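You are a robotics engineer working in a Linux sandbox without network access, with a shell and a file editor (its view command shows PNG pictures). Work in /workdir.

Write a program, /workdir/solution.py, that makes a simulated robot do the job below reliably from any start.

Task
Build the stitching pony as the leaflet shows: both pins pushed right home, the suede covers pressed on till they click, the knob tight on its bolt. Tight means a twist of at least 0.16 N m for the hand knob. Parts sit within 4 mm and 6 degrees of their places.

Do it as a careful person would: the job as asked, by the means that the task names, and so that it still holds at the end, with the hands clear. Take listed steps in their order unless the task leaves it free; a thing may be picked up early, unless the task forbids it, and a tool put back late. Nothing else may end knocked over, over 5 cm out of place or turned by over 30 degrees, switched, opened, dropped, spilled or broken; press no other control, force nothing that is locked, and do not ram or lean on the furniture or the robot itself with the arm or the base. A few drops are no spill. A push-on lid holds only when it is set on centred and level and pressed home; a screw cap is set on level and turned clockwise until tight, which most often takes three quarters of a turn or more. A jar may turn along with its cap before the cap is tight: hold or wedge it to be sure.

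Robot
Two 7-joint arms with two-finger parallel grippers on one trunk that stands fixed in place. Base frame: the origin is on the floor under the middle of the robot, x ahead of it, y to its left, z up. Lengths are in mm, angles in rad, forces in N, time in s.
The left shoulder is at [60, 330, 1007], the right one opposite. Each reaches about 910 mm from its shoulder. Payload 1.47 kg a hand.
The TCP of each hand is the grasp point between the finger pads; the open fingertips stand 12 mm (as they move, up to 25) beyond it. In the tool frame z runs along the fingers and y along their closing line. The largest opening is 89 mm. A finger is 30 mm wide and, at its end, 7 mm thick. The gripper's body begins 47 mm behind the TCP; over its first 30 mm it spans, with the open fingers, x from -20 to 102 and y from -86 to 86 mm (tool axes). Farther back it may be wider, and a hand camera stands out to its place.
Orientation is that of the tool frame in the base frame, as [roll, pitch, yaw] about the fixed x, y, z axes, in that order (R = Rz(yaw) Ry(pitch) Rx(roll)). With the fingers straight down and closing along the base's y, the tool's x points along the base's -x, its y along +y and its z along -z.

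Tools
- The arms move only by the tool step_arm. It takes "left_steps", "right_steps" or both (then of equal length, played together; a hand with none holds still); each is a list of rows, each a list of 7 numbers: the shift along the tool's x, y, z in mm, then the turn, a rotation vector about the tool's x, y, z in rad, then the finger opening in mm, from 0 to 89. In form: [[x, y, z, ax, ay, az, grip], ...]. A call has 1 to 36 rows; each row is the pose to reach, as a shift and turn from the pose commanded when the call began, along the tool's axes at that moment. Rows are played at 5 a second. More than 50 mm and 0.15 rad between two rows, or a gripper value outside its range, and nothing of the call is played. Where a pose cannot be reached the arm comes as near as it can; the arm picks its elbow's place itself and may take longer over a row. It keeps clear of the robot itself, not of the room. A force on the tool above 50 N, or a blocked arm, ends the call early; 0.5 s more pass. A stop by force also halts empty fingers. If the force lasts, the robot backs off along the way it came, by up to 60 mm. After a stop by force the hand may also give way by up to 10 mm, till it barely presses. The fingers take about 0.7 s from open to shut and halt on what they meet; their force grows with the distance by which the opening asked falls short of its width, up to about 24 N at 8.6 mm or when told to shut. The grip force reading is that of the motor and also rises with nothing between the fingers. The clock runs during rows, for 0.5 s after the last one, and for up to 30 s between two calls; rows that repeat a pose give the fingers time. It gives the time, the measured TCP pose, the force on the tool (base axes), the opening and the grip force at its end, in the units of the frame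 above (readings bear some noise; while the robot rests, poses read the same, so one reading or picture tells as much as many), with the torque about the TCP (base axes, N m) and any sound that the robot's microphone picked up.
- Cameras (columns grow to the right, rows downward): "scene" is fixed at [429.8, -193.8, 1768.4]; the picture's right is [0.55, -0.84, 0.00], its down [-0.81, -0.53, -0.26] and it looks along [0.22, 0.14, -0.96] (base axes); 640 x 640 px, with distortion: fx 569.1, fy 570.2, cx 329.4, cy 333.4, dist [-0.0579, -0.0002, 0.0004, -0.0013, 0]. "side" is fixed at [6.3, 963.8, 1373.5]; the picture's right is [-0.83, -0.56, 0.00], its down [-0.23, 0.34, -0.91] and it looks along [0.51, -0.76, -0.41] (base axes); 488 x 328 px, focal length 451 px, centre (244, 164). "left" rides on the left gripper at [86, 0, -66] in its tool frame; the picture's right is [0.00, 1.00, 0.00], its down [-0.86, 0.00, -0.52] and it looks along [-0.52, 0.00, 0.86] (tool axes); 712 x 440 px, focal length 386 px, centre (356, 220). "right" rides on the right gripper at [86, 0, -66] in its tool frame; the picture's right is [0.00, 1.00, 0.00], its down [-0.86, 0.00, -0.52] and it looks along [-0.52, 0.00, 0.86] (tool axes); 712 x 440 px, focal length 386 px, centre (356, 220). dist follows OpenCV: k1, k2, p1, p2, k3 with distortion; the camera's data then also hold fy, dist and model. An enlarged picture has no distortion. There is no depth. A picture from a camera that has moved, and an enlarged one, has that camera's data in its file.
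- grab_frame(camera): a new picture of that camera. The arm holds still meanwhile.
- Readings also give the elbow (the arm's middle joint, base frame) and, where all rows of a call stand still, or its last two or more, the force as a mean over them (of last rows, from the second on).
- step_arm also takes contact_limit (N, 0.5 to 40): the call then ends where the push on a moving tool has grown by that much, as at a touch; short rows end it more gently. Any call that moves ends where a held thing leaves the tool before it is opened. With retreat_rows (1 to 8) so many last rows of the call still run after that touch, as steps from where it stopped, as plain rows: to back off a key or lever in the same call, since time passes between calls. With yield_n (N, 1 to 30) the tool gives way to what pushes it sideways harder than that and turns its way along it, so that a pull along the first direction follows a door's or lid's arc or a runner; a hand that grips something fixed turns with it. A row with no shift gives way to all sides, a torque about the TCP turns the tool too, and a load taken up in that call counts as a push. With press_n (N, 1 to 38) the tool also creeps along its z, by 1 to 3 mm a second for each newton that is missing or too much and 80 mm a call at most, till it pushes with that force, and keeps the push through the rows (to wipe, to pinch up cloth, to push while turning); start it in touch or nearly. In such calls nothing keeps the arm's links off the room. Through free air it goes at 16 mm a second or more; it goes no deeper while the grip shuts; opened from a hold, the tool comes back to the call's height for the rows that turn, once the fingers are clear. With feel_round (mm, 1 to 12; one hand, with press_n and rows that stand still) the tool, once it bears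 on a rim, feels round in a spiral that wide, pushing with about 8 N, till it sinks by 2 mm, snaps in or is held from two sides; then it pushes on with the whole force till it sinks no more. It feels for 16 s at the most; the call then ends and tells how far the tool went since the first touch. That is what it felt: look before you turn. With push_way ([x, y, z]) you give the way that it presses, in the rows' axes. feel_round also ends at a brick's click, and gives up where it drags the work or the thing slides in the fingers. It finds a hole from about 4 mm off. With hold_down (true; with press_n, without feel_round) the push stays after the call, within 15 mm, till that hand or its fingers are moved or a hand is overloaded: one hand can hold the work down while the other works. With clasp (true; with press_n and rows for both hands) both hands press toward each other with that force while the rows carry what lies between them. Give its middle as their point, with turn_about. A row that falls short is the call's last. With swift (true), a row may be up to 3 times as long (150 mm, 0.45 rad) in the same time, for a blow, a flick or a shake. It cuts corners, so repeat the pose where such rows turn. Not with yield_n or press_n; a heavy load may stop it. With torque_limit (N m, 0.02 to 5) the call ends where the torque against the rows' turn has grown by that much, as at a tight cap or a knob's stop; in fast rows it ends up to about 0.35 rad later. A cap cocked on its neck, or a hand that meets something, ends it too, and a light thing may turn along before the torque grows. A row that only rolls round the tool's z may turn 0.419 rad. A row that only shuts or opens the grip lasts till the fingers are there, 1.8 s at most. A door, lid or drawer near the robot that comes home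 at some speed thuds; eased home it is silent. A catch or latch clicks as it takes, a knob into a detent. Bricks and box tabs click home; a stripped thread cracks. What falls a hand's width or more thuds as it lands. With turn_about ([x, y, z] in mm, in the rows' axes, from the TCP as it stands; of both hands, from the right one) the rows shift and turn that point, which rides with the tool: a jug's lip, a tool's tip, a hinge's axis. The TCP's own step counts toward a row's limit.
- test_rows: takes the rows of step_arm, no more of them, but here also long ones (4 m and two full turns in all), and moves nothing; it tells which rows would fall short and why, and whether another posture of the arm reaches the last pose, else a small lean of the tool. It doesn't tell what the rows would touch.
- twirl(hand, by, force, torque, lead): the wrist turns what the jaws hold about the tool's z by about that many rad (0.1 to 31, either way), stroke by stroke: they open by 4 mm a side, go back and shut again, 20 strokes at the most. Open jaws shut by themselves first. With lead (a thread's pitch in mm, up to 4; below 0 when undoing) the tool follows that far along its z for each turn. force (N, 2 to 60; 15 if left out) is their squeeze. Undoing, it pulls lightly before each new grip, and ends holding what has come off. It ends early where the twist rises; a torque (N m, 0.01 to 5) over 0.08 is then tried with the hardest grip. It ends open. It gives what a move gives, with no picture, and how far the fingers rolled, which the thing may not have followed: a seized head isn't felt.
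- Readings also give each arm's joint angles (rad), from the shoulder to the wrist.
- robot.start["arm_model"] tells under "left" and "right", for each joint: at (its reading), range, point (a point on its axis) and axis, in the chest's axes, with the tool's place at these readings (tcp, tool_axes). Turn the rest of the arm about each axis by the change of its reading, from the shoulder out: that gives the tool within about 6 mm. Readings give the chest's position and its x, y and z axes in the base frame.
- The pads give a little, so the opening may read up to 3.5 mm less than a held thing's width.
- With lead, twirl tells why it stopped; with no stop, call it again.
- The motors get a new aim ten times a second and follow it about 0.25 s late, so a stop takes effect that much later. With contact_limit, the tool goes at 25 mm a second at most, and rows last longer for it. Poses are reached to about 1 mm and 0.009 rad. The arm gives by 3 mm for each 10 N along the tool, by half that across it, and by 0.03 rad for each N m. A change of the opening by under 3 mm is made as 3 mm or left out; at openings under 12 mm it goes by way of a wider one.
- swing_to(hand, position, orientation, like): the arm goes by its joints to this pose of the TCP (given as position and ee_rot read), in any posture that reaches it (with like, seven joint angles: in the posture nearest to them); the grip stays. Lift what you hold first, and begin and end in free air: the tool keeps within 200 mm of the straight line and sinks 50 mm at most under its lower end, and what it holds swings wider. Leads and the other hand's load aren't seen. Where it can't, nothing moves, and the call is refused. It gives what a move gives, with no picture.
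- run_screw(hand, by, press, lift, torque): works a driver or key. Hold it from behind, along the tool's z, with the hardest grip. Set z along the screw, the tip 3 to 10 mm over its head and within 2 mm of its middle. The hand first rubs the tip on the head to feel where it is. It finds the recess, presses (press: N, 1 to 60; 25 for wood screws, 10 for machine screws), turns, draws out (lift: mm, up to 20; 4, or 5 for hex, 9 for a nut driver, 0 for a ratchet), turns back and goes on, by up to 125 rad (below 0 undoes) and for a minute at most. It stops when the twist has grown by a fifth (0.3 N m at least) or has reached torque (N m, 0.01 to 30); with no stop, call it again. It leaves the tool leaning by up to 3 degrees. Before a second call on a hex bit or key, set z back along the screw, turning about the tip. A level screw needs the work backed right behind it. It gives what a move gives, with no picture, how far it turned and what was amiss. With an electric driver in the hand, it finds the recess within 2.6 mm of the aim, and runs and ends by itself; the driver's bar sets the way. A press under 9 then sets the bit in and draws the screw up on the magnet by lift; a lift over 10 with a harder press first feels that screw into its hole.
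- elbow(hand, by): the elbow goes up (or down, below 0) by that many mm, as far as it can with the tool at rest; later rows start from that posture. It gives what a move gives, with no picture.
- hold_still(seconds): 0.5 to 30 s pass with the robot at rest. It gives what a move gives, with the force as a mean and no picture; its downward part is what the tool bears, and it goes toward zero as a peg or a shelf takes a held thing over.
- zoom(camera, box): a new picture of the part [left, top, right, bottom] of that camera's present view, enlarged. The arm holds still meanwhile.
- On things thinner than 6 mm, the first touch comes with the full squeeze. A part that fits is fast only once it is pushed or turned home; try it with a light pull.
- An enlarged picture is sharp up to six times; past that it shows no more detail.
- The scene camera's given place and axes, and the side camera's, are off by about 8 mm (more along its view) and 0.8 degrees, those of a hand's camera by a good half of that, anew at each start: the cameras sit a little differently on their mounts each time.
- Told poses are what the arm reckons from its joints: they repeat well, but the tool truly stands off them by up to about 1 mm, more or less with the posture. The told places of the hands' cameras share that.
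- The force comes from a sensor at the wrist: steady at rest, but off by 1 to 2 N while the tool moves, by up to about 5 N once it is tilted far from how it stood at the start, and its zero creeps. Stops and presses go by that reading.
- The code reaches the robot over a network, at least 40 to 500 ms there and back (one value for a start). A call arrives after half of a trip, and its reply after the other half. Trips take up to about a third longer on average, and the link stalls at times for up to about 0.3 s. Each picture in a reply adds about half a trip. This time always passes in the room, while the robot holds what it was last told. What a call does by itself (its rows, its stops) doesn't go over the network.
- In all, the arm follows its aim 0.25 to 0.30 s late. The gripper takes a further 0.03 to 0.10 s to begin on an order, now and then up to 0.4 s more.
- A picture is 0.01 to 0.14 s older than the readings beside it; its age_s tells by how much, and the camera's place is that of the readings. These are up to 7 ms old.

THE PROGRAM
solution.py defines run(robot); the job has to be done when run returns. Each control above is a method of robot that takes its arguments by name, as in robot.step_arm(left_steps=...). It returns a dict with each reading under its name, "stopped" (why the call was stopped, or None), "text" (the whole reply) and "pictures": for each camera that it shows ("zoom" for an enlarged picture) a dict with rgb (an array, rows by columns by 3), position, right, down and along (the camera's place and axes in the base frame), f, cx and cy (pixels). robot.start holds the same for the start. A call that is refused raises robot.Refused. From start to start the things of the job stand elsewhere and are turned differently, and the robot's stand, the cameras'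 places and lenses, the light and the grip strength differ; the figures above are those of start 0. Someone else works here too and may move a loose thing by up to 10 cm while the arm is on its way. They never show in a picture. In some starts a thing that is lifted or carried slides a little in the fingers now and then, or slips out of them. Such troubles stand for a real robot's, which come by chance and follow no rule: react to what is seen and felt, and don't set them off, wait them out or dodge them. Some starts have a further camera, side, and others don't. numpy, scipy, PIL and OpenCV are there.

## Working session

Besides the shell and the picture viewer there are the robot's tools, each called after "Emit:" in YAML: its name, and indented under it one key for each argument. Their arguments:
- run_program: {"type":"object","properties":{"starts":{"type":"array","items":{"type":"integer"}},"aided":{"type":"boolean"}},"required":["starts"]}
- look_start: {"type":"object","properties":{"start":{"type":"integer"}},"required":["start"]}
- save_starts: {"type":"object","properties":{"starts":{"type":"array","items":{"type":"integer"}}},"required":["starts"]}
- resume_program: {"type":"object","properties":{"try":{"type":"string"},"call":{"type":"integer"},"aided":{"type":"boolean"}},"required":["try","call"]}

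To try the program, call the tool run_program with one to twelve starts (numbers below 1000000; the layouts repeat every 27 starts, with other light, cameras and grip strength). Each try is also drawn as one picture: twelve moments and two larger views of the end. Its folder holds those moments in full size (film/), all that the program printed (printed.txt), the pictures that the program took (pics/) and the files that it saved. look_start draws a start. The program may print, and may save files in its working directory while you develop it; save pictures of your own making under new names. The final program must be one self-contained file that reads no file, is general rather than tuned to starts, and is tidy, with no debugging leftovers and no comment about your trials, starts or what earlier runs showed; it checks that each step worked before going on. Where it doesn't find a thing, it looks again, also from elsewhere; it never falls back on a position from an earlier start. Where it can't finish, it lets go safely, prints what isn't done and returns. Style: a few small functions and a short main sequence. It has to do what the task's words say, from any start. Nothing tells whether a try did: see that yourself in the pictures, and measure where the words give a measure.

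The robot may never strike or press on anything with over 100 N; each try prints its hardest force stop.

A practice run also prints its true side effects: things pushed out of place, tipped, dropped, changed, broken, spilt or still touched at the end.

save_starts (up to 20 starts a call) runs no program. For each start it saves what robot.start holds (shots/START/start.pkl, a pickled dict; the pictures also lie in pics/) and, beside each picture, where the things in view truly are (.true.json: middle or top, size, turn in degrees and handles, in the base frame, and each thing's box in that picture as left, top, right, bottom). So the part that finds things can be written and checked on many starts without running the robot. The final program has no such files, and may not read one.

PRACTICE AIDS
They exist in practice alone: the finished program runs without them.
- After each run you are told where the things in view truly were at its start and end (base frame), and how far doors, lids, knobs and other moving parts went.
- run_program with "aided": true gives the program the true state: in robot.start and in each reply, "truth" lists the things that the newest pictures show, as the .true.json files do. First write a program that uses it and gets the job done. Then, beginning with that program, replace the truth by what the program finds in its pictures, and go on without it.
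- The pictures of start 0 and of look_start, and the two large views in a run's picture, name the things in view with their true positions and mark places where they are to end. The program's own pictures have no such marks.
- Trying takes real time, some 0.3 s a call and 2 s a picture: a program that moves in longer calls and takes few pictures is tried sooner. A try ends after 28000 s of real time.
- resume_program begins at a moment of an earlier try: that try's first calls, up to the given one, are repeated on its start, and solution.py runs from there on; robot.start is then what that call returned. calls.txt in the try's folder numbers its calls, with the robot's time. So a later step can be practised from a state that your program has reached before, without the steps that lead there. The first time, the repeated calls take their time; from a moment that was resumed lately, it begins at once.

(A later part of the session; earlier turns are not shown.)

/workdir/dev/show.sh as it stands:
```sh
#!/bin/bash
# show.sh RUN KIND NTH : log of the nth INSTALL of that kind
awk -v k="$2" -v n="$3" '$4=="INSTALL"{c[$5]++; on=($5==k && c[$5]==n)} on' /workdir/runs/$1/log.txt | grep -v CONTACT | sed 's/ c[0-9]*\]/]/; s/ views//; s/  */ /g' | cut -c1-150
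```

View /tmp/m.jpg

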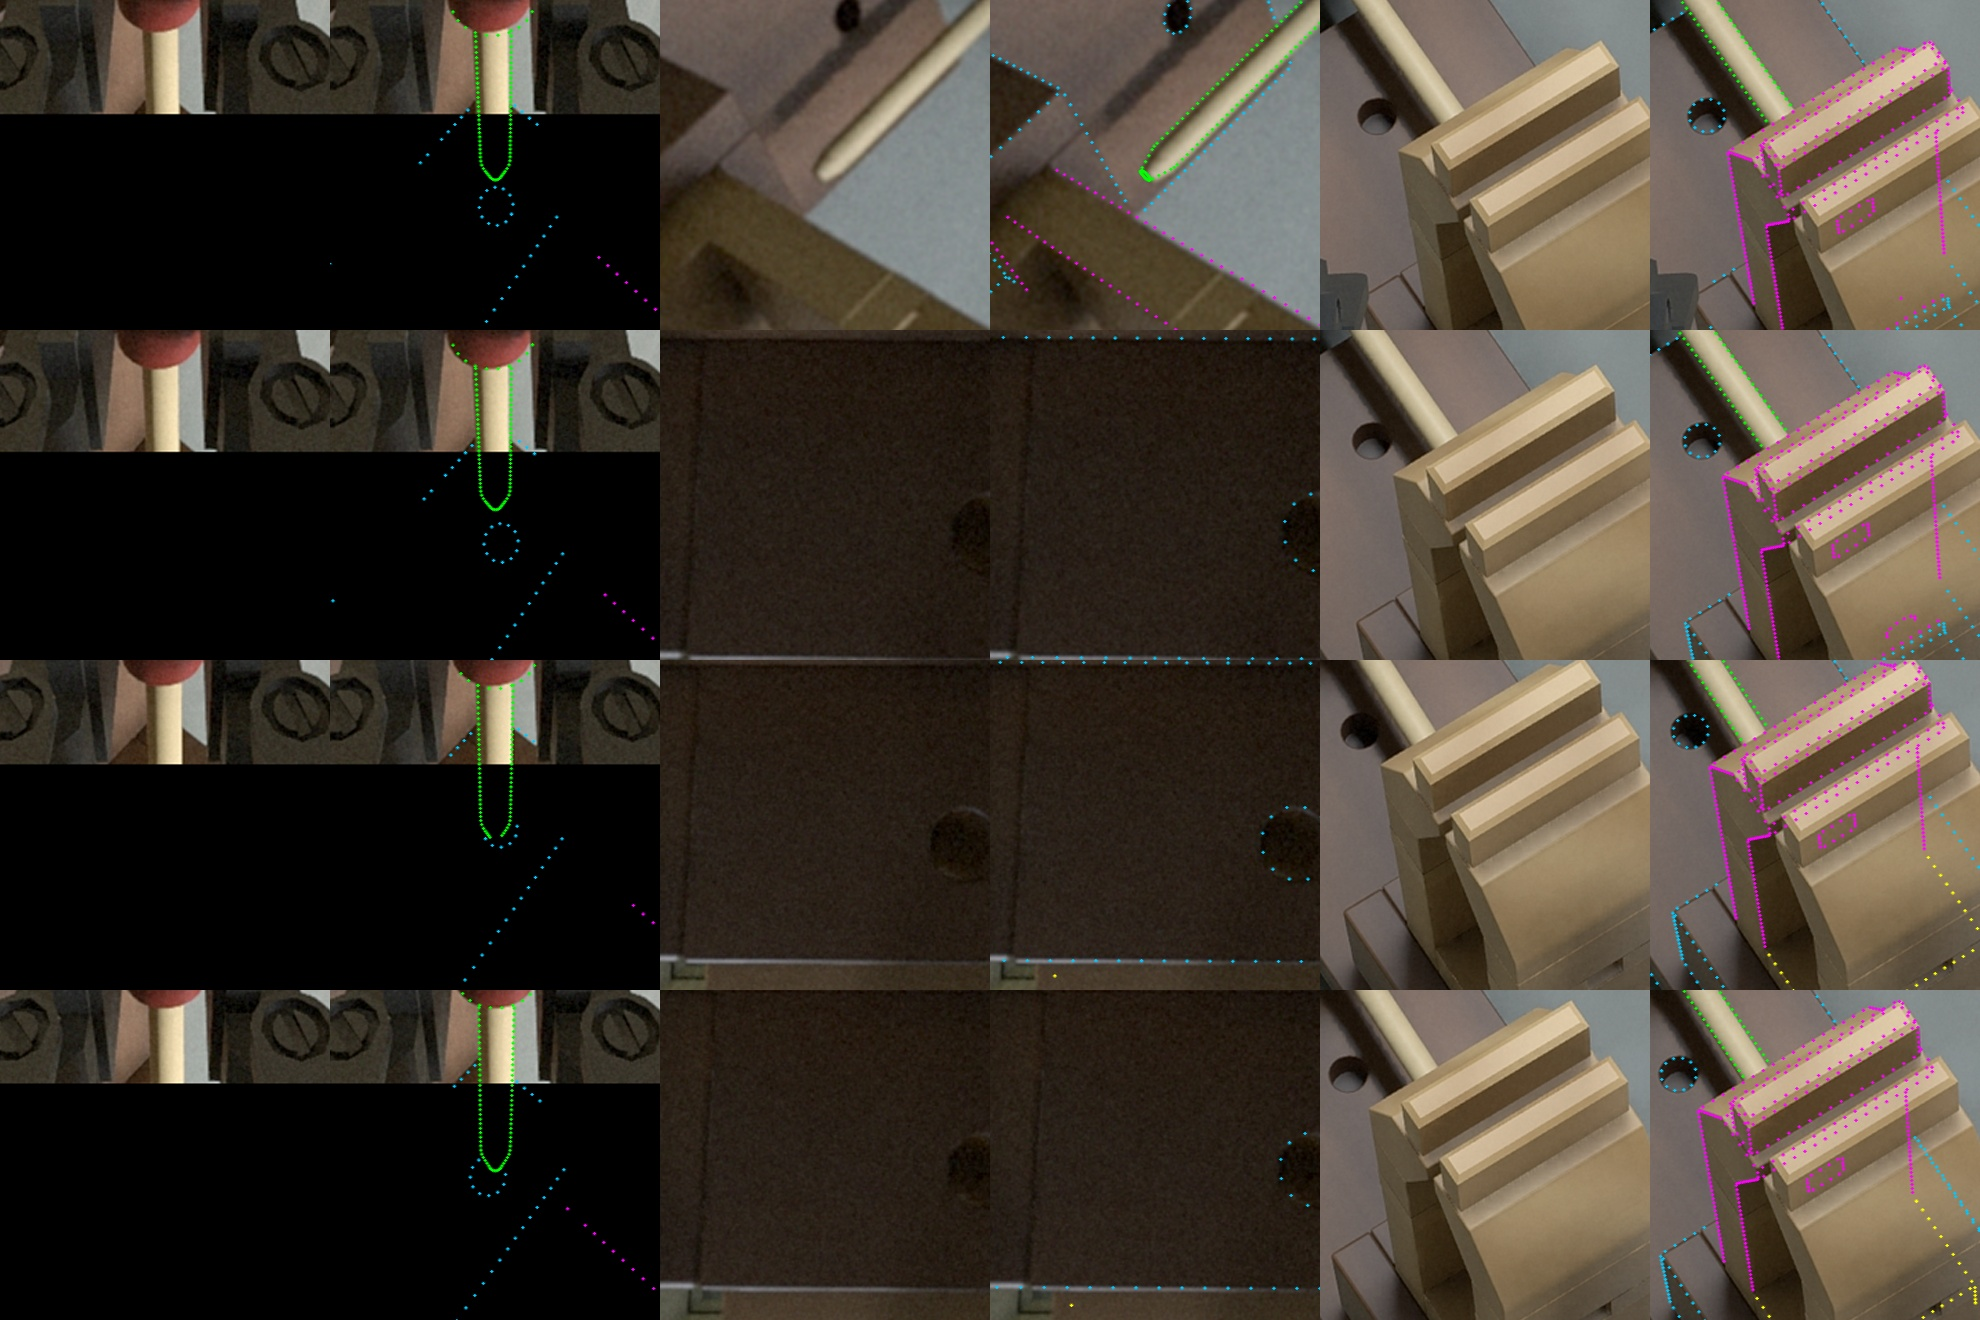

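```bash
cd /workdir && bash dev/show.sh 041_start200 cover 1 | grep -v "recheck base"; bash dev/show.sh 041_start200 cover 2 | head -8;  bash dev/show.sh 041_start256 wax 1;  bash dev/show.sh 041_start256 wax 2 | head -5; bash dev/show.sh 041_start200 washer 1 | grep -v "recheck base"
```

```text
[299 448s] INSTALL cover
[299 448s] LOCATE cover
[308 462s] find cover [744.3 91.7 752.9] up [0.96, -0.18, 0.2] 0.74 2 true[ 0.3 0.7 -0.1]
[308 462s] grip cover left price 5.9 w 54.5 z [0.23, -0.28, -0.93] -> [0.01, -0.87, -0.5] local [21.5 0. 13.5]
[312 468s] recheck cover d[-0.6 -1.4 0.2] r[ 0. -0. 0.] share 0.84/135 1 true[-0.3 -0.7 0. ]
[315 474s] width 54.0 F [0. 0.3 0.1]
[316 476s] PUT cover
[324 485s] recheck jaw d[-0.3 0.2 0.1] r[-0.1 -0.1 0.4] share 0.81/372 3 true[1.7 0.3 1.4]
[324 485s] load cover tool d [-0.3 0. -0.8] r [ 0. -0.9 -0. ] share 0.66/367 3 true[ 0.1 -1.3 1.6]
[326 490s] push 10 short 19.2 side [ 1.1 -1. 0. ] F [-0.4 0.4 1.4] w 55.6
[330 491s] recheck jaw d[-0.8 0.1 0. ] r[-0.1 -0.4 0.4] share 0.83/332 3 true[-0.1 0.3 1.3]
[330 491s] load cover tool d [-0.2 -0. -0.5] r [ 0. -0.7 -0. ] share 0.64/310 3 true[ 0.3 -0.9 1.6]
[332 495s] push 10 short 19.4 side [ 0.8 -0.8 -0. ] F [-0.2 0.5 1.3] w 55.6
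[336 496s] recheck jaw d[-1. 0. 0.] r[-0.1 -0.6 0.3] share 0.83/333 3 true[-0.4 -0. 1.5]
[336 496s] load cover tool d [ 2.7 -0.1 -1.4] r [ 0. -0. -0.] share 0.69/284 3 true[0. 1.3 0.6]
[338 501s] push 10 short 18.6 side [ 1.7 -0.1 -0. ] F [-0.5 0.1 1.7] w 55.6
[342 502s] recheck jaw d[-1.2 0. 0. ] r[-0.2 -0.7 0.4] share 0.81/317 3 true[-0.5 0.1 1.4]
[342 502s] load cover tool d [-0.2 -0. -0.1] r [ 0. 0. -0.] share 0.63/282 3 true[0.3 1.7 0.4]
[344 506s] push 10 short 18.7 side [ 0.7 0.3 -0. ] F [-0.1 0.1 1.3] w 55.6
[348 507s] recheck jaw d[-1.2 -0.1 0.1] r[-0.1 -0.7 0.3] share 0.83/327 3 true[-0.6 0. 1.4]
[348 507s] load cover tool d [-0.1 -0. -0.1] r [ 0. -0. -0.] share 0.63/287 3 true[-0.2 1.7 0.5]
[350 511s] push 10 short 19.0 side [ 1.2 -0.2 -0. ] F [-0.4 0.5 1.8] w 55.6
[354 512s] recheck jaw d[-1.2 0.1 0. ] r[-0.1 -0.7 0.4] share 0.80/302 3 true[-0.7 0.2 1.5]
[354 512s] load cover tool d [ 0.2 -0. -0.1] r [ 0. -0.3 -0. ] share 0.62/274 3 true[0.4 1.6 0.9]
[356 517s] push 10 short 18.9 side [ 0.5 0. -0. ] F [-0.8 0.1 1.5] w 55.6
[358 519s] PRINT Starting this step afresh: the cover doesn't go in
[358 519s] CLEAR_HANDS
[362 529s] SET_DOWN
[366 539s] LOCATE base
[370 544s] find base [509.4 -98.9 849.2] up [-0.0, -0.01, 1.0] 0.84 2 true[-0.6 -0.9 80.2]
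[370 544s] INSTALL cover
[370 544s] LOCATE cover
[375 550s] find cover [ 507.3 -103.2 961.5] up [-0.07, 0.12, 0.99] 0.00 2 true[ 2.3 98.8 196.5]
[383 561s] find cover [ 503.7 -201.8 767.4] up [0.99, -0.0, 0.11] 0.75 4 true[-1.3 0.2 2.4]
[389 572s] find cover [ 504.4 -201.4 767.2] up [1.0, 0.03, 0.07] 0.83 2 true[-0.6 0.6 2.2]
[389 572s] grip cover right price 6.5 w 54.5 z [0.01, 0.32, -0.95] -> [-0.0, 0.97, 0.26] local [20.4 -0. 22. ]
[395 581s] recheck cover d[-0. -0.3 -0.5] r[ 0.3 0.3 -0.3] share 0.78/206 1 true[-0.6 0.2 1.7]
[398 586s] width 53.2 F [ 0.7 1. -0.4]
[669 1012s] INSTALL wax
[669 1012s] LOCATE wax
[677 1026s] find wax [ 653.2 -259.2 761.4] up [-0.0, -0.03, -1.0] 0.74 2 true[-0.8 0.8 -0.6]
[677 1026s] PRINT Starting this step afresh: no hand can get at the wax
[677 1026s] CLEAR_HANDS
[679 1035s] LOCATE base
[684 1042s] find base [508.3 -3.7 850.5] up [-0.0, -0.0, 1.0] 0.78 2 true[ 0.3 -0.7 81.5]
[684 1042s] INSTALL wax
[684 1042s] LOCATE wax
[691 1053s] find wax [ 653.7 -261.5 762.2] up [-0.01, -0.0, 1.0] 0.73 2 true[-0.3 -1.5 0.2]
[691 1053s] grip wax right price 5.4 w 35.8 z [0.85, -0.15, -0.5] -> [0.03, 0.87, -0.5] local [-3.5 -6.1 39.4]
[696 1061s] recheck wax d[0.2 0.3 0.4] r[-0.2 -0.4 0. ] share 0.91/141 1 true[-0.1 -1.2 0.7]
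[519 748s] INSTALL washer
[519 748s] LOCATE washer
[526 761s] find washer [ 569.1 -314.6 763. ] up [0.43, -0.9, -0.01] 0.86 2 true[-0.9 0.4 -0. ]
[526 761s] grip washer right price 8.4 w 27.4 z [0.07, 0.01, -1.0] -> [0.5, -0.0, -0.86] local [ 10.4 -18. -12. ]
[531 770s] recheck washer d[-0.2 -0.3 0.2] r[0. 0. 0.] share 0.80/86 1 true[-1.1 0.1 0.2]
[534 774s] width 27.2 F [0.3 0.7 0. ]
[535 776s] PUT washer
[537 778s] REFUSED swing_to was refused: it found no way there; nothing moved
[544 790s] recheck bolt d[ 0.2 0.2 -0.5] r[0.6 0. 0.3] share 0.83/80 2 true[-1.2 -0.1 0.5]
[544 790s] load washer tool d [0.5 0. 0.6] r [-0. 0.6 -0. ] share 0.65/150 2 true[-1.2 0.9 0.3]
[544 790s] STEADY bolt
[544 790s] grip bolt left price 5.9 w 22 z [0.01, -0.86, -0.51] -> [0.01, -0.86, -0.51] local [ -0. 0.1 -29.7]
[549 800s] recheck bolt d[0.1 0. 0. ] r[ 0. -0. -0.1] share 0.45/35 1 true[-1.1 -0.1 0.6]
[552 805s] width 22.0 F [-0.3 0.2 0.2]
[555 806s] recheck bolt d[-0.1 0.3 0.6] r[0.1 0. 0.5] share 0.77/42 2 true[-1.3 0.6 1.9]
[555 806s] load washer tool d [0.1 0. 0.1] r [-0. -0.1 -0. ] share 0.87/83 2 true[-0.1 0.7 0.2]
[558 811s] push 6 short 18.3 side [ 0.5 -0. -0.5] F [ 1.8 -2.4 1.4] w 27.2
[561 812s] recheck bolt d[-0.3 0.3 0.5] r[-0. 0. 0.2] share 0.73/21 2 true[-1.7 0.6 1.9]
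[561 812s] load washer tool d [0.1 0. 0. ] r [-0. -0.1 -0. ] share 0.88/83 2 true[-0.9 0.5 0.2]
[564 817s] push 6 short 19.4 side [ 0.3 -0. 0.1] F [ 1.4 -0.8 0.8] w 27.2
[567 818s] recheck bolt d[-0.2 0.3 0.7] r[ 0.3 -0. 0. ] share 0.72/24 2 true[-1.4 -0.6 2.1]
[567 818s] load washer tool d [ 0. 0. -0.] r [-0. -0.1 -0. ] share 0.87/83 2 true[-0.8 0.5 -0.3]
[570 823s] push 6 short 18.0 side [ 0.5 -0. 0.2] F [ 1.4 -1.7 1. ] w 27.2
[573 824s] recheck bolt d[-0.1 0.3 0.6] r[0.2 0. 0.1] share 0.67/21 2 true[-1.5 -0.6 2.1]
[573 824s] load washer tool d [ 0.1 0. -0. ] r [-0. 0. -0.] share 0.88/83 2 true[-1. 0.3 -0. ]
[576 829s] push 6 short 18.3 side [ 0.3 -0. -0.5] F [ 1.7 -1.9 0.1] w 27.2
[579 830s] recheck bolt d[-0. 0.3 0.6] r[ 0.3 -0. 0.1] share 0.65/21 2 true[-1.3 -0.4 2.1]
[579 830s] load washer tool d [ 0. 0. -0.] r [-0. -0.1 -0. ] share 0.87/83 2 true[-0.7 0.8 -0.1]
[582 834s] push 6 short 18.5 side [ 0.1 -0. -0.2] F [ 1.1 -0.9 0.3] w 27.2
[585 836s] recheck bolt d[-0.3 0.2 0.6] r[0.4 0. 0.1] share 0.59/25 2 true[-1.5 -1.4 2. ]
[585 836s] load washer tool d [ 0. 0. -0.] r [-0. -0.1 -0. ] share 0.87/83 2 true[-0.9 0.4 -0.1]
[588 841s] push 6 short 17.5 side [ 0.3 -0. 0.4] F [ 1.7 -2. 1.4] w 27.2
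[591 842s] recheck bolt d[-0.1 0.2 0.6] r[ 0.5 -0. 0.1] share 0.53/22 2 true[-2.1 -1.5 1.9]
[591 842s] load washer tool d [ 0. 0. -0.] r [-0. -0. -0.] share 0.87/83 2 true[-0.8 1.3 0.4]
[594 847s] push 6 short 17.3 side [ 0.2 -0. 0.1] F [ 0.9 -1.3 1. ] w 27.2
[597 848s] recheck bolt d[-0.2 0.2 0.7] r[0.5 0. 0.1] share 0.59/27 2 true[-2.2 -2.3 2.2]
[597 848s] load washer tool d [ 0. 0. -0.] r [-0. 0.1 -0. ] share 0.87/83 2 true[-1. 0.3 0.3]
[600 853s] push 6 short 16.4 side [ 0.3 -0. -0.4] F [ 1.6 -1.9 1.2] w 27.2
[603 854s] recheck bolt d[-0.4 0.2 0.6] r[0.4 0. 0.2] share 0.61/27 2 true[-2.1 -1.3 2.1]
[603 854s] load washer tool d [ 0. 0. -0.] r [-0. -0.1 -0. ] share 0.88/83 2 true[-0.5 0.9 0.7]
[606 858s] push 6 short 17.4 side [-0.4 0. 0.2] F [ 0.9 -1.3 1. ] w 27.2
[609 859s] recheck bolt d[-0.3 0.2 0.7] r[0.5 0. 0.1] share 0.58/27 2 true[-2.2 -2.2 2.1]
[609 859s] load washer tool d [ 0. 0. -0.] r [-0. 0. -0.] share 0.87/83 2 true[-0.6 1.4 0.3]
[611 865s] push 6 short -3.4 side [ 0.4 -0. 0.2] F [ 0.3 -3.5 2.9] w 27.2
[613 865s] recheck bolt d[0.2 0.3 1.2] r[-0.1 0. 0.5] share 0.79/83 2 true[-1.4 -2.5 2.3]
[613 865s] load washer tool d [0. 0. 0.] r [-0. 0. -0.] share 0.82/36 2 true[-0.5 0.4 -0.2]
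[619 873s] recheck bolt d[0.1 0. 0.3] r[ 0.1 -0. -0.2] share 0.79/92 2 true[-1.4 -1.5 1.6]
[619 873s] recheck washer d[-0.1 -0.8 -0.7] r[ 0.1 -0. 0.1] share 0.81/73 2 true[-2.2 -0.4 1.8]
[619 873s] rest washer short 0.8 fast False
[619 873s] checkpoint 619
```

```bash
cd /workdir; ls; wc -l src/*
```

```text
dev
pics
runs
shots
solution.py
src
start0
  238 src/a_geometry.py
  101 src/b_parts.py
  150 src/c_vision.py
  234 src/d_find.py
   84 src/e_kinematics.py
  298 src/f_arms.py
  126 src/g_grasps.py
  144 src/h_look.py
  206 src/i_seats.py
  131 src/j_hands.py
  183 src/k_fitting.py
  127 src/z_main.py
 2022 total
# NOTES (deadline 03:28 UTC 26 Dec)
Leaflet order: 1 base; 2 spacer into socket middle (holes low, along base axis); 3 two jaws (bent inward); 4 two pins from opposite ends;
5 two covers; 6 bolt from the post-hole end ("left"); 7 washer; 8 knob (hub first); 9 wax into recess + post into small hole; 10 reel on post.
Layouts (27): base any yaw; jaws standing/leaning/lying on things; covers lying; spacer sometimes lying; pins sometimes off cradle.
shots/0..19,27,28 saved (layouts 20..26 kept unseen so far). Table z=740, boards' top 749.
Table axis-aligned, 1350x800; right wall y = (mid between boards) - 675 +-15 (worst -620); leaflet = A-frame 420 wide, foot x 750-920, yaw +-15.
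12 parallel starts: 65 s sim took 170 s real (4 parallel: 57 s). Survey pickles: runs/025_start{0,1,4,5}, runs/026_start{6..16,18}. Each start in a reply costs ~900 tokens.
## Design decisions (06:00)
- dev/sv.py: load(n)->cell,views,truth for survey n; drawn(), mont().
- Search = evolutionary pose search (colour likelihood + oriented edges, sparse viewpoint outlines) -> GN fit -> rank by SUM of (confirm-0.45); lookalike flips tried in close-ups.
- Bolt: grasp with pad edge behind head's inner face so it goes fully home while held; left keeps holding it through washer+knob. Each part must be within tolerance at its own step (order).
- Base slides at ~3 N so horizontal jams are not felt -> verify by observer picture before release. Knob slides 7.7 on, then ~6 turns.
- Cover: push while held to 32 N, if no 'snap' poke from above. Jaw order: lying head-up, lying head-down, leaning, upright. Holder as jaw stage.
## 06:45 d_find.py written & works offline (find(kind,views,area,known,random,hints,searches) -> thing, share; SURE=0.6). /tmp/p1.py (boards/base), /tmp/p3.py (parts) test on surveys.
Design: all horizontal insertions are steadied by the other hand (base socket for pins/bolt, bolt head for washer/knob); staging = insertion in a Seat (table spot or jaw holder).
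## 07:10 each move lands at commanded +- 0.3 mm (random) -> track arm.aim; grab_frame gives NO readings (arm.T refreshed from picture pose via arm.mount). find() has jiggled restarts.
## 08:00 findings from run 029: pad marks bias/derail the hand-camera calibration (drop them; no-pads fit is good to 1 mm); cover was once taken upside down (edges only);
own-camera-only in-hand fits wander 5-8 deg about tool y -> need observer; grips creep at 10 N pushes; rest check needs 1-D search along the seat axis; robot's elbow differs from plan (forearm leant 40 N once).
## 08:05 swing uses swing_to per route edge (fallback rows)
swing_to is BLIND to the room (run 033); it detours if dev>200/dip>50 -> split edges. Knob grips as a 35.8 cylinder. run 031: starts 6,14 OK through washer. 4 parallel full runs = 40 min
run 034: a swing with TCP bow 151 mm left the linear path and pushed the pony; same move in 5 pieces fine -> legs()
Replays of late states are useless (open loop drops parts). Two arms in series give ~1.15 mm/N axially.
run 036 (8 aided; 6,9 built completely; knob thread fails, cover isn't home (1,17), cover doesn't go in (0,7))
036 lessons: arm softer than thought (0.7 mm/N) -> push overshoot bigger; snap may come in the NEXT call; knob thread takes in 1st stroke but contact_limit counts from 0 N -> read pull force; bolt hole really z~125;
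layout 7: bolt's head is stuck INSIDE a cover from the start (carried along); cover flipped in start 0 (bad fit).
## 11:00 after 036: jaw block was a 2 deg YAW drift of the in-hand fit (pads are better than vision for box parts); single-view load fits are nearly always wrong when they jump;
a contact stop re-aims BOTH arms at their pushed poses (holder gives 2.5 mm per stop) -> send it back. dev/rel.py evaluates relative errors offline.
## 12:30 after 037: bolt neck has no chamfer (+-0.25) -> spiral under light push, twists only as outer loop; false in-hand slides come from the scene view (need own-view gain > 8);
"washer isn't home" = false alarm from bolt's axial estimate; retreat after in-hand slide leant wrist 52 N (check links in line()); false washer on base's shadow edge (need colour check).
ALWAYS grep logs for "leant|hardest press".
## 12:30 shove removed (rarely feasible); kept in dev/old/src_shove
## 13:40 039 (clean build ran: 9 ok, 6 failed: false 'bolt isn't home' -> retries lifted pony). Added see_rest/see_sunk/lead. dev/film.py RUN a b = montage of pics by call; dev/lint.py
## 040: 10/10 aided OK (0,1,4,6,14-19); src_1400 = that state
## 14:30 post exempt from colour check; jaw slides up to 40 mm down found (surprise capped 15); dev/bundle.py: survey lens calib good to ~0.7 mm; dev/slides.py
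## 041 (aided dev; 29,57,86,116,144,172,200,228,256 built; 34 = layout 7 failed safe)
```

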